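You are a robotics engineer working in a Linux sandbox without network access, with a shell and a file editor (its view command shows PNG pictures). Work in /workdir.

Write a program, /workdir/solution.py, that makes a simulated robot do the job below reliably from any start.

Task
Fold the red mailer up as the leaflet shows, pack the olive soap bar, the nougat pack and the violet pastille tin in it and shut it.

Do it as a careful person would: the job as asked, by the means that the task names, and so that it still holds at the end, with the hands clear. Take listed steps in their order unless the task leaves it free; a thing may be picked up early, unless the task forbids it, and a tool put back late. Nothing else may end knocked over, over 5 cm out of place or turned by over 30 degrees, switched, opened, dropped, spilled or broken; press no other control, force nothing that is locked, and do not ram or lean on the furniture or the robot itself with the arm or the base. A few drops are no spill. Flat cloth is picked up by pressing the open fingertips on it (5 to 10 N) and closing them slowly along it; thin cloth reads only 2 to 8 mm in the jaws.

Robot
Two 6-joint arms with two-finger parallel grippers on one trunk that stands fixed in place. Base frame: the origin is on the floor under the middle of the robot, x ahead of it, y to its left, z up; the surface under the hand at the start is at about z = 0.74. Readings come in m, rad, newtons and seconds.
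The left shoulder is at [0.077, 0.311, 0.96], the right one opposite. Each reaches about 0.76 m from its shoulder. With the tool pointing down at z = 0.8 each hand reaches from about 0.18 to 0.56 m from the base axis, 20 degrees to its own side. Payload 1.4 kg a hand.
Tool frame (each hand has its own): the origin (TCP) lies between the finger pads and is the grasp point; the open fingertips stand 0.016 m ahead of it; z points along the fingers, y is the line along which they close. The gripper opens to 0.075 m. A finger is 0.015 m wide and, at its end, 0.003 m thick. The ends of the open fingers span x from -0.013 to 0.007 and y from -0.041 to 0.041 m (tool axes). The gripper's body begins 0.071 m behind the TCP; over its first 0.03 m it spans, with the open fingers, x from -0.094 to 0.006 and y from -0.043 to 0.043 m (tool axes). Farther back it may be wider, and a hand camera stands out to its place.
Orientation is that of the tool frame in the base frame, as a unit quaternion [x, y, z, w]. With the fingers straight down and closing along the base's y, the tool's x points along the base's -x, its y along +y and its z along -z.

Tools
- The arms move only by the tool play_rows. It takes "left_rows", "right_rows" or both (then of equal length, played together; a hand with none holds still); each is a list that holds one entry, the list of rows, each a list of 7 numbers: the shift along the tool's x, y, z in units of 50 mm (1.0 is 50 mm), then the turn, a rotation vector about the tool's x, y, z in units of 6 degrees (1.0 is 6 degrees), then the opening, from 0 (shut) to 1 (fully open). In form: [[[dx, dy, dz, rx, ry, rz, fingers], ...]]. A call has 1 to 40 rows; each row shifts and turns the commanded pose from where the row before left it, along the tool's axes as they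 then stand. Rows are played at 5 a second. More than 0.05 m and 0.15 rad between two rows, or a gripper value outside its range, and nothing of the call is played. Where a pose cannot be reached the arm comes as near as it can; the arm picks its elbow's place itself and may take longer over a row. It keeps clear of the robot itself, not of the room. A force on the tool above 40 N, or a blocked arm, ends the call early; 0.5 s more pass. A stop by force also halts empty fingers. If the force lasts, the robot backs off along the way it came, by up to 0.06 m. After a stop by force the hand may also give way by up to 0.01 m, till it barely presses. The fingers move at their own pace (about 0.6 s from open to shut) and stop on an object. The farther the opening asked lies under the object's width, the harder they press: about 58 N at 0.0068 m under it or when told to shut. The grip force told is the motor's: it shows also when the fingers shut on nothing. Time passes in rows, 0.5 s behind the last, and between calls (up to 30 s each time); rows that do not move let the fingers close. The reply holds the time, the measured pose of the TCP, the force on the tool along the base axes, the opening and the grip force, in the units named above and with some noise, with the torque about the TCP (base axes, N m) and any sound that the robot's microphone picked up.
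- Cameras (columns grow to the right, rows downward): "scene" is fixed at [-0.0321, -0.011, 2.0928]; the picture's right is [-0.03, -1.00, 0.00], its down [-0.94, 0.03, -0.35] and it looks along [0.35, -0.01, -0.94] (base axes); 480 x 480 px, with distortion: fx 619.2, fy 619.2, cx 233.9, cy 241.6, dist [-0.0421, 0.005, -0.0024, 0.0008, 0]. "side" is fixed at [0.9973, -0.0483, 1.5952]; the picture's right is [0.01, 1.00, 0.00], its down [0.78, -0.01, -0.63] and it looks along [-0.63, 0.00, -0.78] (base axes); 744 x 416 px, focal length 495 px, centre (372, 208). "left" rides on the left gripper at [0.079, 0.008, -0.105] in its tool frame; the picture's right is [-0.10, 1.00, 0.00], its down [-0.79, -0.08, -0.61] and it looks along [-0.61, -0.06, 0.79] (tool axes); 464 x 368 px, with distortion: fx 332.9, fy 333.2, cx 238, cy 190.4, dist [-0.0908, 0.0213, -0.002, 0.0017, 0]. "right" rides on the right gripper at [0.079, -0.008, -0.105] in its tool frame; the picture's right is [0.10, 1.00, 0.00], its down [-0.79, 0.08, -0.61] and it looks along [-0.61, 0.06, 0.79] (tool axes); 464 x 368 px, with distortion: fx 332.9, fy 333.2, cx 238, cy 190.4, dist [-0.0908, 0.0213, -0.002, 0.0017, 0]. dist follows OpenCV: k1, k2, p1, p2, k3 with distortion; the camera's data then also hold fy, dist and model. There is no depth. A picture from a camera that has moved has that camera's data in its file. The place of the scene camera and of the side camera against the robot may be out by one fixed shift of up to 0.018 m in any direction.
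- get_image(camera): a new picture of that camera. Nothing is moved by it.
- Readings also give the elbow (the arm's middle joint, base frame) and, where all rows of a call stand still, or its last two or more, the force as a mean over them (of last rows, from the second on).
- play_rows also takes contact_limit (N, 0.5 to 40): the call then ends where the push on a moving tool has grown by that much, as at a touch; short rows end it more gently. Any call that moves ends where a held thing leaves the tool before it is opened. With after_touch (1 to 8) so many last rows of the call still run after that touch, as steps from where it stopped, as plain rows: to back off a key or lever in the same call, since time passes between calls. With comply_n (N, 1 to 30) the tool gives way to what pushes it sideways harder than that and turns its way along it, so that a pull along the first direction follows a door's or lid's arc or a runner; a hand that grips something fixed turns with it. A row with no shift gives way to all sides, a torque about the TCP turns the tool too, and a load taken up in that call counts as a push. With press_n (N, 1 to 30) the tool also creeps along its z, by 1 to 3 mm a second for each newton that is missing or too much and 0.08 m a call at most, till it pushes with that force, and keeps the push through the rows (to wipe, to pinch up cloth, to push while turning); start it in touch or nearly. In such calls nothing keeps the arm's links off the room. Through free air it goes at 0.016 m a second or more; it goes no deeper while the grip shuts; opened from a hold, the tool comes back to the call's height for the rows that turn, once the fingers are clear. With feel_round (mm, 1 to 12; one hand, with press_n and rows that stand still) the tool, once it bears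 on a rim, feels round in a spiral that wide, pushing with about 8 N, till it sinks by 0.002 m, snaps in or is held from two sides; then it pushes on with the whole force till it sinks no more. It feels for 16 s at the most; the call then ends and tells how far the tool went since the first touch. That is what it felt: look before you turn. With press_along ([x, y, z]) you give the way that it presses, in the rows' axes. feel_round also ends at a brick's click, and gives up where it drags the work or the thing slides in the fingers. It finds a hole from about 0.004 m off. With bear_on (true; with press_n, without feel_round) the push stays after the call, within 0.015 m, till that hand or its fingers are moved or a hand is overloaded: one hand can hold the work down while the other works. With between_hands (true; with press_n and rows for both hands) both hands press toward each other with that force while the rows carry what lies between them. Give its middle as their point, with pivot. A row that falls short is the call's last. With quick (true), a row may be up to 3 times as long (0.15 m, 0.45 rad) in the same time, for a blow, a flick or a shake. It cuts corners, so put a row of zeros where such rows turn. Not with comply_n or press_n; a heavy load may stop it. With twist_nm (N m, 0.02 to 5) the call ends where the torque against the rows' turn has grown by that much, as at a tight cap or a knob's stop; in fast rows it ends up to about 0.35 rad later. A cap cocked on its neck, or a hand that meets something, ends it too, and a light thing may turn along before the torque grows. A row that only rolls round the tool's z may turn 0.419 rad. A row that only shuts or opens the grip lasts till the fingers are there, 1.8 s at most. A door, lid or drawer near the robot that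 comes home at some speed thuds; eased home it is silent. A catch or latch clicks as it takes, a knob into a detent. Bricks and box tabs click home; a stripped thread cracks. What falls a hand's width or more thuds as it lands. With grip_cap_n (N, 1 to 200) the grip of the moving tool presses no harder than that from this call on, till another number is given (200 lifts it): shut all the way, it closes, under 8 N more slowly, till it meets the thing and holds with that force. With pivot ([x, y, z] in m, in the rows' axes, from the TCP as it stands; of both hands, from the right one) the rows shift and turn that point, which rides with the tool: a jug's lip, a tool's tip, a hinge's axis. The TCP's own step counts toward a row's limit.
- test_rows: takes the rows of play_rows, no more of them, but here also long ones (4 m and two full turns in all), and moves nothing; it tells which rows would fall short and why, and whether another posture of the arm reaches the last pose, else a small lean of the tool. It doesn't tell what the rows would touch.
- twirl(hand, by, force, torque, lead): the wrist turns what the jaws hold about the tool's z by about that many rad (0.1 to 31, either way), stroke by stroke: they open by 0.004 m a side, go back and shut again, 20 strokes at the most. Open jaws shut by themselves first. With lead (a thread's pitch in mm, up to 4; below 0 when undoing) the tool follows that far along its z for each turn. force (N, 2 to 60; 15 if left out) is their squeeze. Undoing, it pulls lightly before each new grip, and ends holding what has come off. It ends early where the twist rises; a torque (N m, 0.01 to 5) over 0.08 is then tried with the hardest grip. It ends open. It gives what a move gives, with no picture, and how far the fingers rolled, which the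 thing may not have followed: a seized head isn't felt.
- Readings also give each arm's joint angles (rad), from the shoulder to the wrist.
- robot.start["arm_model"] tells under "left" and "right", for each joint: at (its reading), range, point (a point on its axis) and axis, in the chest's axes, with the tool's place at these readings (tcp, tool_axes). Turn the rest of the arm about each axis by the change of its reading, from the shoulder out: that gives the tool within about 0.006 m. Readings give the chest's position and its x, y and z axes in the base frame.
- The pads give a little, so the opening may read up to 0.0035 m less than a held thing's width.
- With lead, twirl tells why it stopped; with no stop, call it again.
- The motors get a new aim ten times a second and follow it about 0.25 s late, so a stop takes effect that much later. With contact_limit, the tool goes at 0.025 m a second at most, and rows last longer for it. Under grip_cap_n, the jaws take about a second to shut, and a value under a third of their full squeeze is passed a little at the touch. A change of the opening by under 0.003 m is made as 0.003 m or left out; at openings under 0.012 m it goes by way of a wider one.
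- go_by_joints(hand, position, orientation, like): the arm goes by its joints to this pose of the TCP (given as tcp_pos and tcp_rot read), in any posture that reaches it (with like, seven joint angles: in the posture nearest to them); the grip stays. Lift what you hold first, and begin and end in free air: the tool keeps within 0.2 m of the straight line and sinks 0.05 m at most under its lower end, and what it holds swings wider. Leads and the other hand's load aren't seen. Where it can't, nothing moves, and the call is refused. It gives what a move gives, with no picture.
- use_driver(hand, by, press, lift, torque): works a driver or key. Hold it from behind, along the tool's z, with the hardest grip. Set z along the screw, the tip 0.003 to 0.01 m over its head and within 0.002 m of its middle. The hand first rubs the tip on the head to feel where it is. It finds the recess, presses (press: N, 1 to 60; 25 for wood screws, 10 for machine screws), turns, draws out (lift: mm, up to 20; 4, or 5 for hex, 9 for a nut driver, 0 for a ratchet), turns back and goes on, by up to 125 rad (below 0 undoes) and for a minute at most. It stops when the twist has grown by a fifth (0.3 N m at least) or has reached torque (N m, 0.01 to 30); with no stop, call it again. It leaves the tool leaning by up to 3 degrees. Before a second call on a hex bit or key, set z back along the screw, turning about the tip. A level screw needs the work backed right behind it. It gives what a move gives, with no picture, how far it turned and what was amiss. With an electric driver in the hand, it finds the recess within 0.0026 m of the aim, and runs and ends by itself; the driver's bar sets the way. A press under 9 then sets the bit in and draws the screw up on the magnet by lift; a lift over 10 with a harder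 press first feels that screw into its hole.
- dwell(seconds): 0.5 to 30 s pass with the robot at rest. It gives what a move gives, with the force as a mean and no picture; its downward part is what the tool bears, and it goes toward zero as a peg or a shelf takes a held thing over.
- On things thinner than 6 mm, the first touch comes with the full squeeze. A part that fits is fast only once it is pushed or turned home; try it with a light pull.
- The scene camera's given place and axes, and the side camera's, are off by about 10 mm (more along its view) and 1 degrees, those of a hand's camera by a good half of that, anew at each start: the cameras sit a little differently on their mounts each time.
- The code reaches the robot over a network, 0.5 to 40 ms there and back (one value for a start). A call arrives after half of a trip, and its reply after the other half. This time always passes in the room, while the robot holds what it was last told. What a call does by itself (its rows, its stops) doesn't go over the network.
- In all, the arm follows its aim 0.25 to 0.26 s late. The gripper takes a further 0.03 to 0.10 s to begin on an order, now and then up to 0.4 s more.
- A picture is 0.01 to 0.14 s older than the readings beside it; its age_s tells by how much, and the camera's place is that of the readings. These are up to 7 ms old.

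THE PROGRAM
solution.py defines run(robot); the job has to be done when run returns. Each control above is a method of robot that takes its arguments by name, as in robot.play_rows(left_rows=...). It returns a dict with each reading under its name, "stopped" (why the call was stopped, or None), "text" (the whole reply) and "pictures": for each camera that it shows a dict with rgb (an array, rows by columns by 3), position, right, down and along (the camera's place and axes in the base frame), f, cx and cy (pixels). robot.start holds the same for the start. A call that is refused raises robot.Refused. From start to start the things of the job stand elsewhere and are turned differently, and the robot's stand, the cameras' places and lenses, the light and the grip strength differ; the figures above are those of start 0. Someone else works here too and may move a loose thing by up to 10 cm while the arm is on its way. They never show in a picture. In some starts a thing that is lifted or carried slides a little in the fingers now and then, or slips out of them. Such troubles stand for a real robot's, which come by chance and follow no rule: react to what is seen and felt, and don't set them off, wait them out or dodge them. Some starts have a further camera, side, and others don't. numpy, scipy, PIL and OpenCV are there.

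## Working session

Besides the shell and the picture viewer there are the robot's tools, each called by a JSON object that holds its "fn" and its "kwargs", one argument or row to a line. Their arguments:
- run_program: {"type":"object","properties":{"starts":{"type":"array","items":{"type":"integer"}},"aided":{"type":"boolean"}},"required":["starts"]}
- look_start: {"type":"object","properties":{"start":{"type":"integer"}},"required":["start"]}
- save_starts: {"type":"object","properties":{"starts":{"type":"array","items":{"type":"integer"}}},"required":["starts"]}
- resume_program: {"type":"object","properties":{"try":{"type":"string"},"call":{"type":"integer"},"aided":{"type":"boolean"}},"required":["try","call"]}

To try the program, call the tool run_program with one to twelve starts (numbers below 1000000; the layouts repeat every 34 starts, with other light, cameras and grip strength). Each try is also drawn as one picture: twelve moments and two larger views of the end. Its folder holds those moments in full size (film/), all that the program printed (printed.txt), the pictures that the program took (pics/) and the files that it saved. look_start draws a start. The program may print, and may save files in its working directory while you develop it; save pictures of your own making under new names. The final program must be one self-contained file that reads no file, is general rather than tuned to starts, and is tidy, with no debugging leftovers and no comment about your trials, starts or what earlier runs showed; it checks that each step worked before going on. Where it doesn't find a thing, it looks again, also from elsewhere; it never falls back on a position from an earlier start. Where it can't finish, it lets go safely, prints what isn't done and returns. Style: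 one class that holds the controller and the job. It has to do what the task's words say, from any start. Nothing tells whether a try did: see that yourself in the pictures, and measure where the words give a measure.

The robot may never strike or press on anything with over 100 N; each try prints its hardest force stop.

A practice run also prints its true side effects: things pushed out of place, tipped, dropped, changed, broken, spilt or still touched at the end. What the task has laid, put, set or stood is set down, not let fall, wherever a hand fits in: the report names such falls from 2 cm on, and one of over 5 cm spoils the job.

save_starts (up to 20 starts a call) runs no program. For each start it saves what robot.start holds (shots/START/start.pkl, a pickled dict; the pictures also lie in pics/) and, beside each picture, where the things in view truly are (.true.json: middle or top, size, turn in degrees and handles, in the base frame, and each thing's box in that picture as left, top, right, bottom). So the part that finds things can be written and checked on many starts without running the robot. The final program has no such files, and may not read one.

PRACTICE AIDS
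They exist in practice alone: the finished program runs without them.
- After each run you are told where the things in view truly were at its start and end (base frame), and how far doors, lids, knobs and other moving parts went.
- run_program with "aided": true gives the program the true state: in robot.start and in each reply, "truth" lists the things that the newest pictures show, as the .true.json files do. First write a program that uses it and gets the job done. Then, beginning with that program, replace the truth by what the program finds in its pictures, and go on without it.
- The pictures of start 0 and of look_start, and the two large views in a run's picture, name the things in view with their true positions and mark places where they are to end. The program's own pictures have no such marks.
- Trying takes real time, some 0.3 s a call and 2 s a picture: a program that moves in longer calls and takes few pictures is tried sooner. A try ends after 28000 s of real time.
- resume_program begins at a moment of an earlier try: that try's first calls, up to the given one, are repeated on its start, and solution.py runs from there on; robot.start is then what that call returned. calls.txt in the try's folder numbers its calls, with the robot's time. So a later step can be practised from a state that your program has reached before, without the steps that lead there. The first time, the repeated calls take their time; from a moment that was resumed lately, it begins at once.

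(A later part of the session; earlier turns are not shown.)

```bash
cd /workdir && wc -l src/* && cat src/40_fold.py
```

```text
   192 src/00_head.py
   219 src/10_arm.py
    22 src/15_hand.py
   117 src/17_route.py
   220 src/20_see.py
   132 src/22_track.py
   139 src/25_table.py
   149 src/30_cal.py
   270 src/40_fold.py
    64 src/42_plan.py
   251 src/45_goods.py
   376 src/50_steps.py
   118 src/60_job.py
  2269 total

    # ------------------------------------------------------------------ strokes

    def crease(self, panel, angle):
        """A panel's rotation and shift, as frames gives them, were it folded to this angle."""
        return self.frames(fold={**self.fold, panel: angle})[panel]

    @staticmethod
    def between(keys, steps):
        """Values from key to key, no step in any column larger than the one given for it."""
        keys = np.array(keys, float)
        values = [keys[0]] if len(keys) == 1 else []
        for key, following in zip(keys, keys[1:]):
            count = int(np.ceil((np.abs(following - key) / steps).max() - 1e-6))
            values += list(np.linspace(key, following, max(count, 1) + 1)[1:])
        return values

    def stroke(self, panel, edge, yaw, *keys, lift=0.0):
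        """Poses in which the pad of the outer finger takes a panel round by a point (a, b) of its edge.

        The tool's yaw is about the one given. Each key gives: the panel's angle, how far the fingertip's leading
        corner reaches past the edge, the push toward the crease, the jaws' opening, and the tool's skew against
        the edge, its pitch, and its roll toward the crease."""
        inward = -PANELS[panel][1]
        sense = inward @ turn('z', yaw)[:, 1]
        path = []
        for angle, bite, push, opening, skew, pitch, roll in self.between(keys, [4, 0.005, 3, 0.15, 7.5, 7.5, 7.5]):
            frame, origin = self.crease(panel, angle)
            axes = self.aim(yaw + sense * skew, pitch, sense * roll)
            corner = origin + frame @ [*edge, 0] + bite * self.aim(yaw, 0, sense * roll)[:, 2]
            across = axes[:, 1] * np.sign(axes[:, 1] @ frame @ (inward + UP))
            path.append((corner + 0.01 * axes[:, 0] + opening * JAW / 2 * across, axes, opening,
                         frame @ (push * inward + lift * UP)))
        return path

    def touch(self, panel, fold, spot, axes, opening=0.0, finger=0):
        """The pose in which the fingers touch a panel from outside at a spot (a, b), with the creases as in fold.

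        With open jaws, finger is the side (tool y) of the one that touches."""
        fold = {**self.fold, **fold}
        family = [panel]
        for name, (parent, *_) in PANELS.items():
            if parent in family and abs(fold[name]) < 15:
                family.append(name)
        outlines = [PANELS[name][3][:, :2].astype('f') for name in family]
        frame, origin = self.frames(fold=fold)[panel]
        points = self.finger_points(0.0)
        points = points[points[:, 1] * finger >= 0] @ axes.T @ frame + [*spot, 0]
        depth = next((point[2] for point in points[np.argsort(-points[:, 2])] if any(
            cv2.pointPolygonTest(outline, point[:2].tolist(), True) > -0.001 for outline in outlines)), 0.0)
        return origin + frame @ [*spot, -depth - CARD / 2] - finger * opening * JAW / 2 * axes[:, 1], axes, opening

    def shove(self, panel, *keys):
        """Poses in which the shut fingers push a panel round from outside.

        Each key gives: the panel's angle, the spot (a, b) of the pattern that the tips are at, and the tool's yaw,
        pitch and roll."""
        return [self.touch(panel, {panel: angle}, (a, b), self.aim(*lean))
                for angle, a, b, *lean in self.between(keys, [4, 0.012, 0.012, 7, 7, 7])]

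    def roll_over(self, side, *keys):
        """Poses in which the inner finger takes a standing side wall's inner half over and down into the box.

        Each key gives: that half's angle from upright, the finger's distance from its crease, the jaws' opening,
        the tool's roll toward the box and the finger's push."""
        s = SIDE[side]
        path = []
        for angle, reach, opening, roll, push in self.between(keys, [6, 0.006, 0.12, 6, 2]):
            fold = {f'{side} outer': 91, f'{side} top': min(angle, 90), f'{side} inner': max(angle - 90, 0)}
            spot, axes = (0.0, s * (0.163 + reach)), self.aim(0, 33, -s * roll)
            pose = self.touch(f'{side} inner', fold, spot, axes, opening, -s)
            path.append((*pose, push * self.frames(fold={**self.fold, **fold})[f'{side} inner'][0][:, 2]))
        return path

    def come_to(self, hand, pose, approach, within):
        """Brings a hand to a pose close to the mailer while nothing holds that, and sees that it is still there."""
        self.travel(hand, pose, approach)
        self.settle(hand, within)
        box, fold = self.box, dict(self.fold)
        self.track()
        if np.linalg.norm(self.box[:2] - box[:2]) > 0.01 or abs(wrap(self.box[2] - box[2])) > 5:
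            raise Hindered('the mailer is no longer where it was')
        self.box, self.fold = box, fold

    def pin(self, hand, panel, a, b, axes, opening=0.0, force=16.0):
        """Presses a panel flat with the fingertips."""
        frame, origin = self.frames()[panel]
        self.come_to(hand, (origin + frame @ [a, b, 0.014], axes, opening), -0.025 * UP, 0.003)
        self.move(hand, (self.at(a, b, CARD),), (None, None, None, -force * UP), step=0.006)

    def get_under(self, hand, panel, edge, yaw, push=5.5):
        """Gets a finger under the edge of a flat panel while the other hand pins the blank.

        The fingertip rocks on the table: one corner lifts the edge by friction, then the other turns in under it.
        Gives the last key of that stroke."""
        holder = OTHER[hand]
        way, crease = PANELS[panel][1:3]
        inward = turn('z', self.box[2]) @ -way
        per_mm = np.degrees(0.001 / (way[:2] @ edge - crease))
        keys = [(0, 0.0015, push, 0.55, 18, -12, 12), (8 * per_mm, 0, push, 0.55, 18, 14, 12),
                (8 * per_mm, 0, push, 0.55, -10, 20, 25), (20 * per_mm, 0, 3, 0.5, -4, 36, 36)]
        tip, axes, opening, _ = self.stroke(panel, edge, yaw, keys[0])[0]
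        self.travel(hand, (tip + 0.008 * (UP - inward), axes, opening), -0.03 * UP)
        self.settle(hand)
        self.move(hand, (tip - 0.008 * inward, None, None, -5 * UP), (tip, None, None, 2 * inward - 5 * UP), step=0.004)
        pressing = self.goal[holder][3][2] * UP
        self.play({hand: self.line(hand, [(None, None, None, push * inward - 4 * UP)]),
                   holder: self.line(holder, [(None, None, None, pressing - push / 3 * inward)])})
        if (tip - self.pose(hand)[0]) @ inward > 0.004:
            self.move(hand, (None, None, None, (push + 2) * inward - 3 * UP))
        path = self.stroke(panel, edge, yaw, *keys)
        downs = np.interp(np.arange(len(path)), [-1, 3, 7, len(path) - 1], [4, 2, 1, 0])
        self.play({hand: [(*pose[:3], pose[3] - down * UP) for pose, down in zip(path, downs)]})
        return keys[-1]

    def carry(self, hand, panel, *keys):
        """Poses in which a hand that pinches a panel moves the mailer.

        Each key gives: the mailer's pose, the floor's tilt, the panel's angle and the push down on the table."""
        frame, origin = self.frames()[panel]
        tip, axes, opening, force = self.goal[hand]
        tip, axes = frame.T @ (tip - origin), frame.T @ axes
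        start = (*self.box, self.fold['floor'], self.fold[panel], -force[2])
        path = []
        for *box, tilt, angle, press in self.between([start, *keys], [0.012, 0.012, 4, 4, 4, 2]):
            self.box, self.fold['floor'], self.fold[panel] = np.array(box), tilt, angle
            frame, origin = self.frames()[panel]
            path.append((origin + frame @ tip, frame @ axes, opening, -press * UP))
        return path

    def pinch_pose(self, box, side, b, pitch):
        """The pose of jaws round the front wall, with their camera to one side and b off the middle toward it."""
        frame, origin = self.frames(box)['front']
        return origin + frame @ [-0.092, side * b, 0], frame @ turn('y', -90) @ self.lean(-90 * side, pitch)

    def pinch(self, hand, *grip):
        """Pinches the raised front wall from its free edge."""
        tip, axes = self.pinch_pose(self.box, *grip)
        out = -self.frames()['front'][0][:, 0]
        self.come_to(hand, (tip + 0.04 * out, axes, 0.4), -0.02 * out, 0.002)
        self.move(hand, (tip,), (None, None, 0.0), (None,))
        if not 0.001 < self.width(hand) < 0.008:
            raise Hindered('the front wall is not in the jaws')

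    def grip_lasts(self, hand, grip, boxes, space):
        """Through how many of these poses a hand can take the mailer in one grip; the fraction tells how easily."""
        tip, axes = self.pinch_pose(np.zeros(3), *grip)
        card = KDTree(self.card_points(np.zeros(3)))
        ease = np.minimum.accumulate(np.min(
            [self.ease_at(hand, boxes, tip + up * UP, axes, space, card)[0] for up in (0, 0.06)], axis=0))
        return (ease > 0.03).sum() + min(ease[ease > 0.03].min(initial=1), 0.5)

    def slide(self, to):
        """Brings the mailer to a pose by its front wall, in as many grips as the arms' reach demands."""
        for _ in range(4):
            if np.linalg.norm(to[:2] - self.box[:2]) < 0.012 and abs(to[2] - self.box[2]) < 5:
                return
            boxes, space = np.linspace(self.box, to, 13), self.free_space(self.clutter())
            lasts, hand, grip = max((self.grip_lasts(hand, grip, boxes, space), hand, grip) for hand in SIDE
                                    for grip in itertools.product((1, -1), (0.045, 0), (10, 25, 40)))
            if lasts < 3:
                break
            self.pinch(hand, *grip)
            self.play({hand: self.carry(hand, 'front', (*boxes[int(lasts) - 1], 0, self.fold['front'], 1))})
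            self.let_go(hand)
            self.park(hand)
            self.track()
            if lasts > len(boxes):
                return
        raise Hindered('the mailer is out of reach')

    def hold(self, hand, to, b=0.05, pitch=40.0, force=13.0, front=90.0):
        """Takes the mailer by its front wall, b toward the hand's side, slides it to a pose and presses it down."""
        grip = (SIDE[hand], b, pitch)
        if self.grip_lasts(hand, grip, self.box[None], self.free_space(self.clutter())) < 1:
            self.slide(to)
        self.pinch(hand, *grip)
        self.play({hand: self.carry(hand, 'front', (*to, 0, front, 1), (*to, 0, front, force))})
        self.track()

    def let_go(self, hand, opening=0.4):
        self.move(hand, (None, None, None, FREE), (None, None, opening), (None,), (self.goal[hand][0] + 0.07 * UP,))

    def depth_in_blank(self, points, panels=PANELS):
        """How far inside these panels of the flat blank points (a, b) lie; below zero: how far outside."""
        cell, half = 0.002, 200
        shape = np.zeros((2 * half + 1,) * 2, 'u1')
        for name in panels:
            cv2.fillPoly(shape, [np.round(PANELS[name][3][:, :2] / cell + half).astype('i')], 1)
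        shape = cv2.morphologyEx(shape, cv2.MORPH_CLOSE, np.ones((3, 3), 'u1'))
        depth = distance_transform_edt(shape) - distance_transform_edt(1 - shape)
        return self.sample(depth, np.clip(points / cell + half, 0, 2 * half)) * cell

    def stances(self, hand, nook, boxes, space):
        """The best ways for a fingertip to stand in a nook while the blank goes through these poses.

        Gives for each the tool's axes, and pose by pose the motors' angles and how easily it is taken."""
        tips = boxes * [1, 1, 0] + about(2, np.radians(boxes[:, 2])) @ [nook[0] / 1000, nook[1] / 1000, TABLE]
        leans = np.array(list(itertools.product(SIDE[hand] * np.arange(-120, 61, 20), (0, -12, 12, -24, 24, -34, 34))))
        axes = np.array([self.lean(yaw, 0, roll) for yaw, roll in leans])[:, None]
        room = np.minimum(self.room_on_table(tips).min(axis=0), space(tips + 0.016 * UP) - 0.008)
        ease = np.minimum(self.ease(hand, tips, axes, space), 10 * room)
        ease[:, 0] = np.minimum(ease[:, 0], self.ease(hand, tips[0] + 0.04 * UP, axes[:, 0], space))
        ease = np.minimum.accumulate(np.minimum(ease, 0.3 - np.abs(leans[:, 1:]) / 200), axis=1)
        best = np.argsort(-(ease > 0.06).sum(axis=1) - np.maximum(ease, 0).mean(axis=1))[:8]
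        return axes[best, 0], self.motor_joints(hand, tips, axes[best])[0], ease[best]

    def nook_grip(self, boxes):
        """Through how many of these poses two fingertips can take the blank between them, and their nooks and axes."""
        card, frames = self.card_points(), self.frames()
        space = self.free_space(self.clutter(), card[card[:, 2] > TABLE + 0.02])
        nooks = [nook for nook in NOOKS if frames[nook[3]][0][2, 2] > 0.99]
        stances = {(hand, nook): self.stances(hand, nook, boxes, space) for hand in SIDE for nook in nooks}
        best = (0, 0, None)
        for left, right in itertools.permutations(nooks, 2):
            way = np.degrees(np.arctan2(left[1] - right[1], left[0] - right[0]))
            slant = max(abs(wrap(way - left[2])), abs(wrap(way + 180 - right[2])))
            if slant > 46:
                continue
            axes, joints, ease = zip(stances['left', left], stances['right', right])
            apart = self.apart({'left': joints[0][:, None], 'right': joints[1]})
            ease = np.minimum.accumulate(np.minimum(np.minimum(ease[0][:, None], ease[1]), 5 * apart), axis=-1)
            lasts = (ease > 0.06).sum(axis=-1)
            least = np.where(ease > 0.06, ease, 0.3).min(axis=-1) * (lasts > 0)
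            scores = lasts * (1 - max(slant - 36, 0) / 25) + 10 * least
            i, j = np.unravel_index(scores.argmax(), scores.shape)
            best = max(best, (scores[i, j], lasts[i, j], {'left': (left, axes[0][i]), 'right': (right, axes[1][j])}),
                       key=lambda choice: choice[0])
        return best[1:]

    def in_nook(self, nook, axes, out=0.0):
        """The place of a fingertip that stands in a nook of the blank, or so far out of it."""
        a, b, heading, _ = nook
        return self.at(a / 1000, b / 1000, 0) + out * turn('z', self.box[2] + heading)[:, 0] + 0.0025 * axes[:, 0]

    def astray(self, grip):
        """Looks at the blank; gives how far the fingertips that drag it are from their nooks."""
        self.track()
        return max(np.linalg.norm((self.in_nook(*grip[hand]) - self.pose(hand)[0])[:2]) for hand in SIDE)

    def drag(self, boxes, grip):
        """Slides the flat blank through these poses between two fingertips that stand on the table in its nooks.

        It goes stretch by stretch, and ends early where a fingertip has lost its nook."""
        def place(hand, out=0.0):
            return self.in_nook(*grip[hand], out)

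        def push(hand):
            across = place(OTHER[hand]) - place(hand)
            return 3 * across / np.linalg.norm(across) - 3.5 * UP

        for hand in SIDE:
            self.come_to(hand, (place(hand, 0.014) + 0.012 * UP, grip[hand][1], 0.0), -0.03 * UP, 0.002)
        self.play({hand: self.line(hand, [(place(hand, 0.014),), (None, None, None, -3.5 * UP), (None,),
                                          (place(hand), None, None, push(hand)), (None,)], 0.0061) for hand in SIDE})
        boxes = self.between(boxes, [0.008, 0.008, 2.5])
        for first in range(0, len(boxes), 6):
            paths = {hand: [self.goal[hand]] for hand in SIDE}
            for box in boxes[first:first + 6]:
                self.box = box
                for hand, path in paths.items():
                    way = place(hand) - path[-1][0]
                    force = push(hand) + 2.5 * way / (np.linalg.norm(way) + 0.001)
                    path.append((place(hand), grip[hand][1], 0.0, force))
            self.play({hand: path[1:] for hand, path in paths.items()})
            if self.astray(grip) > 0.025:
                break
        tips = {hand: self.pose(hand)[0] for hand in SIDE}
        self.play({hand: self.line(hand, [(tip, None, None, FREE), (tip - push(hand) * 0.0025,), (tip + 0.04 * UP,)])
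                   for hand, tip in tips.items()})
```

```bash
cd /workdir && cat src/50_steps.py src/60_job.py
```

```text
    # ------------------------------------------------------------------ the walls

    def lift_front(self):
        """Tilts the floor up against the pinned back wall, which starts the back crease, and pinches the front wall."""
        edge, tilt = (-0.1172, 0.03), self.fold['back']
        self.pin('right', 'back', 0.097, 0.0, self.aim(90, 22, 40))
        if tilt < 15:
            first = self.get_under('left', 'floor', edge, 90)
        else:
            self.fold['floor'] = tilt
            self.track('floor')
            first = (max(self.fold['floor'] - 8, 10), 0.018, 0, 0.45, 0, 38, 45)
            pose = self.stroke('floor', edge, 90, first)[0]
            self.travel('left', pose[:3], 0.04 * pose[1][:, 2])
        keys = [(22, 0.006, 2, 0.45, 0, 38, 42), (45, 0.018, 0, 0.45, 0, 38, 45), (92, 0.02, 0, 0.45, 0, 38, 28)]
        self.play({'left': self.stroke('floor', edge, 90, first, *(key for key in keys if key[0] > first[0]), lift=1.5),
                   'right': self.line('right', [(None, None, None, -16 * UP)])})
        self.catch_up('left', self.crease('floor', 92)[0][:, 2])
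        self.wait(7)
        self.play({'left': self.stroke('floor', edge, 90, keys[-1], (64, 0.02, 0, 0.3, 0, 38, 26))})
        self.grip('left', 0.0)
        if self.width('left') < 0.001:
            raise Hindered('the front edge slid off the finger')
        self.fold.update(floor=64, back=64)
        self.shift('right', 0.02 * UP - 0.07 * self.goal['right'][1][:, 2])
        self.park('right')
        self.fold['back'] = 53
        keys = [(*self.box, *key) for key in ((5, 59, 0), (0, 70, 3), (0, 90, 2))]
        self.play({'left': self.carry('left', 'front', *keys)})

    def raise_front(self):
        """Takes the mailer by its front wall, and bends that well over, since card springs back."""
        if self.fold['front'] < 25:
            self.lift_front()
        else:
            self.pinch('left', -1, -0.03, 38)
        box = self.stations['overbend']
        self.play({'left': self.carry('left', 'front', (*box, 0, 90, 1), (*box, 0, 100, 3), (*box, 0, 147, 4))})
        self.wait(12)
        self.play({'left': self.carry('left', 'front', (*box, 0, 86, 1), (*box[:2], -75, 0, 86, 1))})
        self.fold['back'] = 42
        self.let_go('left')
        self.park('left')
        self.track('front', 'back')

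    def raise_back(self):
        """Pins the left side panel, and pushes the lid from behind till the back wall is bent well over."""
        self.slide(self.stations['back'])
        self.pin('left', 'left inner', 0.0, 0.196, self.aim(0, 15), 0.55)
        start = min(self.fold['back'] - 7, 80)
        keys = [(start, 0.208, -0.16, 10, 0, 62), (start, 0.208, -0.085, 10, 0, 62), (90, 0.208, -0.06, 10, 0, 58),
                (120, 0.18, -0.05, 10, 0, 48), (151, 0.135, -0.04, 10, 0, 35)]
        self.travel('right', self.shove('back', keys[0])[0])
        self.settle('right', 0.003)
        self.play({'right': self.shove('back', *keys)})
        self.catch_up('right', self.crease('back', 151)[0][:, 2])
        self.wait(22)
        self.play({'right': self.shove('back', keys[4], keys[3], (86, 0.208, -0.07, 10, 0, 54),
                                       (80, 0.208, -0.19, 10, 0, 54))})
        self.fold['back'] = 85
        self.park('right')
        self.shift('left', 0.08 * UP)
        self.park('left')
        self.track('back')

    def fold_in(self, side, part):
        """Pushes an ear or a wing round from outside and well into the box, and keeps it there a while."""
        s, panel = SIDE[side], f'{side} {part}'
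        a, keys = TUCKS[part]
        keys = [(angle, a, s * b, s * yaw, 0, -62 * s) for angle, b, yaw in keys]
        path = self.shove(panel, *keys)
        across, home = (self.crease(panel, angle)[0][:, 2] for angle in (10, keys[-1][0]))
        lead = [(path[0][0] - gap * across, *path[0][1:]) for gap in (0.022, 0.017, 0.012, 0.008, 0.004)]
        self.travel(side, lead[0], 0.04 * path[0][1][:, 2])
        self.settle(side, 0.003)
        if part == 'wing':
            self.play({side: lead})
            self.follow(side, path + path[-1:] * 7, 7)
            self.wait(12)
            self.play({side: self.shove(panel, keys[-1], (80, *keys[-1][1:]))})
        else:
            self.play({side: lead + path + [(*path[-1], home)]})
            self.catch_up(side, home, 5)
            self.wait(12)
        self.fold[panel] = 88 if part == 'wing' else 85
        self.shift(side, -0.09 * self.goal[side][1][:, 2])

    def fold_ears(self, side):
        self.hold(OTHER[side], self.stations[f'{side} ears'], -0.02, 25, 8)
        for part in ('back ear', 'front ear'):
            if self.fold[f'{side} {part}'] < 65:
                self.fold_in(side, part)
        self.let_go(OTHER[side])
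        self.park(OTHER[side])
        self.fold['back'] = min(self.fold['back'], 76)
        self.inspect([side], (0, 0.1, 0.03), (-90, -70, -50, -30), 0, 'back', f'{side} back ear', f'{side} front ear')

    def lift_side(self, side):
        """Gets under a flat side panel and lifts it upright once, so that it stays raised."""
        panel, top, edge = f'{side} outer', f'{side} top', (0.008, SIDE[side] * 0.2238)
        if self.fold[top] + self.fold[f'{side} inner'] < 15:
            under = self.get_under(side, panel, edge, 0)
            upright = (92, 0.018, 0, 0.45, 0, 33, 15)
            self.play({side: self.stroke(panel, edge, 0, under, (25, 0.006, 2, 0.45, 0, 35, 40),
                                         (50, 0.016, 0, 0.45, 0, 34, 38), upright, lift=1.5)})
            self.wait(4)
            self.play({side: self.stroke(panel, edge, 0, upright, (50, 0.016, 0, 0.45, 0, 33, 40),
                                         (50, -0.02, 0, 0.45, 0, 33, 40))})
            self.fold[panel] = 49
            self.track(panel)
            if self.fold[panel] > 25:
                return
            self.fold.update({panel: 0, top: 2 * self.fold[panel]})
            self.track(top)
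            if self.fold[top] < 15:
                raise Hindered(f'the {side} side panel slid off the finger')
        self.pull_side(side)

    def pull_side(self, side):
        """Where only the inner half of a side panel has come up: pinches that and pulls the outer half up by it."""
        s, outer, top, inner = SIDE[side], f'{side} outer', f'{side} top', f'{side} inner'

        def pose(angle, bend, out, opening):
            frame, origin = self.frames(fold={**self.fold, outer: angle, top: bend - self.fold[inner]})[inner]
            return origin + frame @ [0.008, s * (0.208 + out), 0], self.aim(0, 28, s * (angle + bend - 90)), opening

        angle, bend = self.fold[outer], self.fold[top] + self.fold[inner]
        self.travel(side, pose(angle, max(bend, 30), 0.03, 0.45), -0.02 * UP)
        self.settle(side, 0.002)
        self.move(side, pose(angle, max(bend, 30), 0, 0.45), (None, None, 0.0), (None,))
        if not 0.001 < self.width(side) < 0.008:
            raise Hindered(f'the {side} side panel is not in the jaws')
        keys = self.between([(angle, max(bend, 30)), (35, 25), (86, 15)], [4, 4])
        self.play({side: [pose(*key, 0, 0.0) for key in keys]})
        self.wait(4)
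        keys = [(86, 15, 0, 0), (48, 20, 0, 0), (48, 20, 0, 0.45), (48, 20, 0.04, 0.45)]
        self.play({side: [pose(*key) for key in self.between(keys, [4, 4, 0.01, 0.15])]})
        self.fold.update({outer: 48, top: 20 - self.fold[inner]})
        self.track(outer, top)
        if self.fold[outer] < 25:
            raise Hindered(f'the {side} side panel does not stay up')

    def nudge_back(self, side):
        """Sets the back wall quite upright, so that its ear doesn't stand in the way of the side wall's top."""
        s = SIDE[side]
        for _ in range(2):
            start = min(self.fold['back'], 74) - 10 + min(self.fold['lid'], 0) / 2
            keys = [(angle, 0.185, 0.11 * s, -10 * s, 0, -62 * s) for angle in (start, 98, 74)]
            path = self.shove('back', *keys[:2])
            self.travel(side, path[0], 0.04 * path[0][1][:, 2])
            self.play({side: path})
            self.catch_up(side, self.crease('back', 98)[0][:, 2], 3)
            self.wait(3)
            self.play({side: self.shove('back', *keys[1:])})
            self.fold['back'] = 83
            self.shift(side, -0.06 * path[0][1][:, 2])
            self.track('back')
            if self.fold['back'] > 78:
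                break

    def clasp(self, side, lean, depth, gap=None):
        """The pose of shut jaws round a rolled side wall, leaning into the box, with the tips so far below its top."""
        s, tilt = SIDE[side], np.radians(lean)
        axes = self.aim(0, 33, s * lean)
        gap = gap or 0.0097 * np.cos(tilt) + depth * np.sin(tilt)
        outer_tip = self.at(0.01, s * (0.0948 + depth * np.sin(tilt)), 0.0645 - depth)
        return outer_tip - gap / 2 * s * axes[:, 1], axes, 0.0, FREE

    def stand_side(self, side):
        """Poses in which a hand stands a raised side panel upright and rolls its inner half over the ears."""
        s, panel, start = SIDE[side], f'{side} outer', self.fold[f'{side} outer'] - 14
        keys = [(0, 0.034, 0, 20, 2), (30, 0.034, 0.5, 20, 3.5), (60, 0.034, 0.76, 18, 3), (90, 0.036, 0.7, 10, 3),
                (120, 0.042, 0.68, -4, 3), (150, 0.05, 0.58, -14, 2)]
        if self.fold[f'{side} top'] + self.fold[f'{side} inner'] < 45:
            return self.shove(panel, (start, 0, 0.2 * s, 0, 33, -52 * s), (60, 0, 0.197 * s, 0, 33, -42 * s),
                              (90, 0, 0.197 * s, 0, 33, -20 * s)) + self.roll_over(side, *keys)
        path = []
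        for angle, roll, push in self.between([(np.clip(start, 25, 70), 54, 0), (75, 45, 1.5), (94, 25, 2)], [4, 4, 1]):
            frame, origin = self.crease(panel, angle)
            axes = self.aim(0, 33, -s * roll)
            path.append((origin + frame @ [0, s * 0.145, -CARD / 2] - s * 0.68 * JAW / 2 * axes[:, 1], axes, 0.68,
                         push * frame[:, 2]))
        return path + self.roll_over(side, (80, 0.035, 0.7, 16, 3), *keys[-3:])

    def roll_side(self, side):
        """Rolls a side panel up and over the ears, and works its tabs into the floor's slots."""
        panels, holder = [f'{side} {part}' for part in ('outer', 'top', 'inner')], OTHER[side]
        first = not self.latched[holder]
        front = 83 if first else 90
        self.hold(holder, self.stations[f'{side} wall'], front=front)
        if self.fold[panels[0]] < 20:
            self.lift_side(side)
        if first:
            self.fold['front'] = front
            self.play({holder: self.carry(holder, 'front', (*self.box, 0, 90, 13))})
            self.nudge_back(side)
        path = self.stand_side(side)
        self.travel(side, path[0], 0.04 * path[0][1][:, 2])
        self.play({side: path})
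        self.fold.update(dict.fromkeys(panels, 90))
        self.move(side, (*self.clasp(side, 14, 0.034, 0.04)[:2], 0.58), step=0.008)
        self.seat_tabs(side)
        self.let_go(holder)
        self.park(holder)
        self.track(*panels, hand=side)
        if self.fold[panels[0]] > 80 and self.fold[panels[1]] + self.fold[panels[2]] > 160:
            self.press_top(side)
        self.seating = None
        self.park(side)
        self.track(*panels)

    def seat_tabs(self, side):
        """Squeezes the rolled wall, so that its tabs come over their slots, and rocks the jaws till they click in."""
        self.seating = side
        self.play({side: [self.clasp(side, 14, 0.036, 0.03)] * 3}, grip_cap_n=45)
        self.move(side, self.clasp(side, 14, 0.038))
        for press in (7, 7, 9, 11, 13):
            self.move(side, (None, None, None, FREE), (None, None, (self.width(side) + 0.005) / JAW), (None,))
            self.move(side, (*self.clasp(side, 2, 0.036)[:2], 0.013 / JAW, FREE), step=0.003)
            self.grip(side, 0.0)
            self.move(side, (*self.clasp(side, 14, 0.036)[:3], -press * UP), step=0.003)
            if self.latched[side]:
                break
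        self.move(side, (None, None, None, FREE), (None, None, (self.width(side) + 0.005) / JAW), (None,))
        self.move(side, (None, None, 0.6), (None,), grip_cap_n=200)
        self.let_go(side, 0.8)
        if not self.latched[side]:
            self.move(side, (self.goal[side][0] + 0.06 * UP, None, 1.0))

    def press_top(self, side):
        """Presses the top of a rolled wall home, lightly at first to feel that the fingertips stand on it."""
        b = SIDE[side] * 0.0892
        self.move(side, (self.at(0, b, 0.076), self.aim(0, 33), 0.0))
        self.settle(side)
        self.move(side, (self.at(0, b, 0.069),), (None, None, None, -5 * UP), (None,), step=0.005)
        if self.pose(side)[0][2] > TABLE + 0.06:
            self.move(side, (None, None, None, -16 * UP), (None,))
        self.shift(side, 0.05 * UP)

    # ------------------------------------------------------------------ the lid

    def fold_wing(self, side):
        self.hold(OTHER[side], self.stations[f'{side} wing'])
        self.fold_in(side, 'wing')
        self.wings_in.add(side)
        self.let_go(OTHER[side])
        self.park(OTHER[side])
        self.inspect([side], (0.04, 0.09, 0.11), (0, -15, -30, 15), 45, f'{side} wing', 'lid')

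    def on_flap(self, hand, *keys):
        """Poses in which the pad of the upper finger bears on the tuck flap from outside.

        Each key gives: the flap's angle, how far the lid gives way, the tool's angle from upright, the tips'
        distance from the crease, the gap of the jaws, and the pushes down and toward the back."""
        s, back, path = SIDE[hand], turn('z', self.box[2])[:, 0], []
        for flap, lid, lean, reach, gap, down, push in self.between(keys, [5, 5, 5, 0.008, 0.008, 2, 2]):
            frame, origin = self.frames(fold={**self.fold, 'flap': flap, 'lid': self.fold['lid'] + lid})['flap']
            axes = self.aim(-90 * s, 36, s * lean)
            clear = (0.058 - reach) * np.sin(np.radians(max(lean - flap - lid, 0)))
            path.append((origin + frame @ [0.2216 + reach, 0.015 * s, -0.002] + s * (clear - gap / 2) * axes[:, 1],
                         axes, gap / JAW, push * back - down * UP))
        return path

    def fold_flap(self, hand):
        """Pinches the tuck flap and breaks its crease, then presses its end down till it is bent well over."""
        self.slide(self.stations['lid'])
        start = self.fold['flap']
        if start < 30:
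            path = []
            for flap, back, down in self.between([(start, 0, 0), (start, 0, 7), (start + 20, 2.5, 7), (50, 1.5, 6),
                                                  (78, 0.5, 4), (42, 0, 0)], [5, 1, 3.5]):
                frame, origin = self.crease('flap', flap)
                path.append((origin + frame @ [0.2336, 0.015 * SIDE[hand], 0],
                             frame @ turn('y', 90) @ self.lean(-90 * SIDE[hand], 36), 0.0,
                             back * turn('z', self.box[2])[:, 0] - down * UP))
            self.come_to(hand, (path[0][0] - 0.06 * path[0][1][:, 2], path[0][1], 0.6), FREE, 0.008)
            self.move(hand, path[0][:2])
            self.settle(hand, 0.002)
            self.grip(hand, 0.0)
            if self.width(hand) < 0.001:
                raise Hindered('the tuck flap is not in the jaws')
            self.play({hand: path[:-8]})
            self.wait(3)
            self.play({hand: path[-8:] + self.on_flap(hand, *[(36, 0, 42, 0.012, 0.014, 0, 0)] * 3,
                                                      (36, 0, 42, 0.052, 0.014, 0, 0))})
            start = 42
        else:
            pose = self.on_flap(hand, (start - 8, 0, min(start, 70), 0.052, 0.025, 0, 0))[0]
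            self.travel(hand, pose, 0.03 * pose[1][:, 2])
            self.settle(hand, 0.002)
        keys = [(start - 6, 0, min(start, 70), 0.052, 0.014, 0, 0),
                (start - 2, 1, min(start + 20, 76), 0.052, 0.02, 1.5, 0.5),
                (max(start, 66), 3, 76, 0.053, 0.02, 4, 0.5), (90, 5, 72, 0.052, 0.02, 4, 0.5),
                (110, 3, 68, 0.048, 0.02, 3.5, 1), (123, 2, 67, 0.047, 0.02, 3, 1.3)]
        self.play({hand: self.on_flap(hand, *keys)})
        self.wait(8)
        self.play({hand: self.on_flap(hand, keys[-1], (95, 1, 66, 0.046, 0.02, 0, 0), (60, 0, 64, 0.048, 0.02, 0, 0),
                                      (60, 0, 64, 0.085, 0.02, 0, 0))})
        self.fold['flap'] = 73
        self.inspect([hand], (0.04, 0.05, 0.15), (-75, -60, -90, -45), 65, 'flap', 'lid')

    def astride(self, hand, *keys):
        """Poses in which the jaws stand astride the corner between lid and tuck flap.

        Each key gives: the angles of lid and flap, the front finger's distance from the flap's crease, and the pushes
        toward the lid's crease and round it."""
        s, path = SIDE[hand], []
        for lid, flap, reach, down, push in self.between(keys, [4, 5, 0.005, 2, 2]):
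            lean = np.interp(lid, [10, 20, 40, 56, 70], [2, 5, 15, 27, 35])
            frames = self.frames(fold={**self.fold, 'lid': lid, 'flap': flap})
            axes, (frame, origin) = self.aim(-90 * s, 36, s * lean), frames['lid']
            front = frames['flap'][1] + frames['flap'][0] @ [0.2216 + reach, 0.012 * s, -0.002]
            gap = ((front - origin) @ frame[:, 2] + 0.002) / -(s * axes[:, 1] @ frame[:, 2])
            gap = min(gap + 0.0006 * max(115 - flap, 0), 0.056)
            path.append((front + gap / 2 * s * axes[:, 1], axes, gap / JAW, frame @ [-down, 0, push]))
        return path

    def lower_lid(self, hand):
        """Keeps the tuck flap bent between the jaws while they lower the lid, till it is inside the front wall."""
        flap, lid = self.fold['flap'], min(self.fold['lid'], 40)
        keys = [(self.fold['lid'] + 2, flap, 0.046, 0, 0), (lid + 5, max(95, flap), 0.046, 2.5, 0),
                (lid + 3, 112, 0.042, 2.5, 0), (lid + 2, 122, 0.036, 2.5, 0), (lid + 6, 122, 0.036, 3, 2.5),
                (max(lid + 7, 20), 122, 0.036, 2.5, 3.5)]
        tip, axes, opening, _ = self.astride(hand, keys[0])[0]
        self.come_to(hand, (tip - 0.012 * axes[:, 2], axes, opening), -0.01 * UP, 0.002)
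        self.play({hand: self.line(hand, [(tip,)], 0.008) + self.astride(hand, *keys)})
        for key in [(42, 122, 0.035, 2, 3.5), (57, 121, 0.034, 2, 3.5), (70, 120, 0.032, 1.5, 3.5)]:
            if key[0] > keys[-1][0]:
                self.play({hand: self.astride(hand, keys[-1], key)})
                keys.append(key)
            if key[0] < 60 and self.lag(hand) @ self.crease('lid', key[0])[0][:, 2] > 0.02:
                self.wings_in.clear()
                raise Hindered('a wing of the lid catches on a side wall')
        self.catch_up(hand, self.crease('lid', 70)[0][:, 2], 7)

    def on_lid(self, hand, *keys):
        """Poses in which the rear finger bears on the lid.

        Each key gives: the lid's angle, the gap of the jaws, the tool's angle from upright and the push."""
        s, path = SIDE[hand], []
        for lid, gap, lean, push in self.between(keys, [4, 0.008, 5, 2]):
            axes, (frame, origin) = self.aim(-90 * s, 36, s * lean), self.crease('lid', lid)
            path.append((origin + frame @ [0.1896, 0.012 * s, -CARD / 2] - gap / 2 * s * axes[:, 1], axes, gap / JAW,
                         push * frame[:, 2]))
        return path

    def shut_lid(self, hand):
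        """Lowers the lid, presses it home, and looks from both sides whether it stays shut with all tucked in."""
        self.slide(self.stations['lid'])
        if self.fold['lid'] < 62:
            self.lower_lid(hand)
            push = np.linalg.norm(self.goal[hand][3])
            keys = [(70, 0.037, 35, push), (74, 0.045, 14, push), (78, 0.065, 5, push), (91, 0.07, 0, 11)]
        else:
            keys = [(self.fold['lid'] - 12, 0.07, 0, 0), (self.fold['lid'], 0.07, 0, 0), (91, 0.07, 0, 13)]
            self.come_to(hand, self.on_lid(hand, keys[0])[0][:3], -0.02 * UP, 0.003)
        self.play({hand: self.on_lid(hand, *keys)})
        self.wait(30)
        self.fold.update(lid=90, flap=90)
        self.shift(hand, 0.06 * UP)
        self.wait(5)
        views = self.inspect([hand, OTHER[hand]], (-0.02, 0.05, 0.05), (-75, -60, -90, -45), 60,
                             'lid', 'flap', 'left wing', 'right wing')
        self.shut = self.fold['lid'] > (72 if views else 84) and sum(map(self.gape, views)) < 15e-6
        if not self.shut:
            self.fold['lid'] = min(self.fold['lid'], 84)

    def gape(self, view):
        """The area (m^2) of the black hole that shows at the lid's near front corner while the lid is ajar."""
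        corner = self.at(-0.045, 0.08 * SIDE[view['name']], 0.066)
        pixel, red = np.linalg.norm(corner - view['place']) / view['f'], view['light'][..., 0]
        centre = self.project(view, corner).astype(int).tolist()
        near = cv2.circle(np.zeros(red.shape, 'u1'), centre, int(0.014 / pixel), 1, -1)
        usual = np.median(red[self.silhouette(view, self.frames()) > 0])
        return (near * (red < usual / 4)).sum() * pixel ** 2

    # ------------------------------------------------------------------ the job

    def place_blank(self):
        """Drags the flat blank as far along the way to its station as one grip lasts."""
        way = np.array(self.way_of_blank())
        lasts, grip = self.nook_grip(way)
        if lasts < 3:
            raise Hindered('the blank is out of reach')
        self.drag(way[:lasts], grip)
        self.park(*SIDE)
        self.track()

    def blank_is_placed(self):
        miss = self.stations['blank'] - self.box
        return np.linalg.norm(miss[:2]) < 0.018 and abs(wrap(miss[2])) < 8

    def next_step(self):
        """The first step that is not done, as far as is seen."""
        fold = self.fold
        if not self.stations:
            return Step('finding the blank', self.calibrate)
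        for name in GOODS:
            if name not in self.goods and name not in self.carried:
                return Step(f'finding the {name}', lambda: self.find(name))
        if fold['front'] < 60:
            stations = ('blank', 'overbend', 'back')
            if not self.blank_is_placed():
                return Step('turning the blank', self.place_blank, (), stations)
            return Step('raising the front wall', self.raise_front, ('floor', 'front', 'back'), stations)
        if fold['back'] < 55:
            return Step('raising the back wall', self.raise_back, ('front', 'back', 'lid'), ('back',))
        for side in SIDE:
            ears = (f'{side} front ear', f'{side} back ear')
            if fold[f'{side} outer'] < 25 and min(map(fold.get, ears)) < 60:
                return Step(f'folding the {side} ears', lambda: self.fold_ears(side), ('front', 'back', *ears),
                            (f'{side} ears',))
        for side in ('right', 'left'):
            if not self.latched[side]:
                creases = ('front', 'back', f'{side} outer', f'{side} top', f'{side} inner')
                return Step(f'locking the {side} wall', lambda: self.roll_side(side), creases, (f'{side} wall',))
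        for name in GOODS:
            if name not in self.packed:
                return Step(f'packing the {name}', lambda: self.pack(name), ('lid',))
        if fold['lid'] < 35:
            for side in SIDE:
                if side not in self.wings_in or fold[f'{side} wing'] < 65:
                    return Step(f'folding the {side} wing', lambda: self.fold_wing(side), ('lid', f'{side} wing'))
            if fold['flap'] < 58:
                return Step('folding the tuck flap', lambda: self.fold_flap('left'), ('lid', 'flap'))
        if not self.shut:
            return Step('shutting the lid', lambda: self.shut_lid('left'), ('lid', 'flap', 'left wing', 'right wing'))
        return None

    def make_room(self, stations):
        """The step that gets one of the goods out of the way of the work at these stations, if any is in it."""
        order = list(STATIONS)
        later = order[order.index(stations[0]):order.index('packing')]
        for name, pose in self.goods.items():
            if self.clear_of_work(self.outline(name, pose), stations).min() < 0.002:
                return Step(f'moving the {name} aside', lambda: self.move_aside(name, stations, later))
        return None

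    def withdraw(self):
        """Puts back any of the goods that is in the jaws, lets go of everything and takes both hands out of the way."""
        self.goal = {hand: (*self.pose(hand), self.goal[hand][2], FREE) for hand in SIDE}
        self.trim, self.seating = dict.fromkeys(SIDE, np.zeros(6)), None
        if self.load and self.width(self.load.hand) > 0.008:
            with contextlib.suppress(Hindered, self.robot.Refused):
                self.set_down(*self.load[:4], -0.085 * UP)
        load, self.load = self.load, None
        for hand in SIDE:
            tip, axes, _, _ = self.goal[hand]
            back = tip - 0.05 * axes[:, 2]
            release = [(None, None, min(self.width(hand) / JAW + 0.3, 1.0)), (None,), (None,)]
            ways = [release, [(back,), (back + 0.06 * UP,)]] if self.surroundings()(tip) < 0.07 else []
            if load and load.hand == hand and self.width(hand) > 0.008:
                ways = [[(np.r_[tip[:2], TABLE + 0.012],)], release, [(np.r_[tip[:2], TABLE + 0.11],)]]
            for way in ways:
                with contextlib.suppress(Hindered, self.robot.Refused):
                    self.move(hand, *way, grip_cap_n=200 if way is ways[-1] else 10)
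        for hand in SIDE:
            with contextlib.suppress(Hindered, self.robot.Refused):
                self.park(hand)

    def recover(self, creases):
        """After a mishap: gets clear, and looks at the mailer anew; the goods will be looked for again."""
        self.withdraw()
        if self.stations:
            self.fold['floor'], self.goods = 0.0, {}
            with contextlib.suppress(Hindered):
                self.track(*creases)

    def do(self):
        """Takes step after step, each till it is seen to be done, and gives up on one that fails time and again."""
        attempts = collections.Counter()
        while step := self.next_step():
            step = step.stations and self.make_room(step.stations) or step
            attempts[step.what] += 1
            if attempts[step.what] > 8:
                self.withdraw()
                print(f'Not done: {step.what}, and all that comes after it.')
                return
            try:
                step.action()
            except (Hindered, self.robot.Refused) as trouble:
                print(f'While {step.what}: {trouble}')
                self.recover(step.creases)
        self.withdraw()
        astray = [panel for panel in ('flap', 'left wing', 'right wing') if self.fold[panel] < 60]
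        if astray:
            print(f"Not done: tucking in the lid's {' and '.join(astray)}.")
        else:
            print('The mailer is folded, packed and shut.')


def run(robot):
    MailerJob(robot).do()
```

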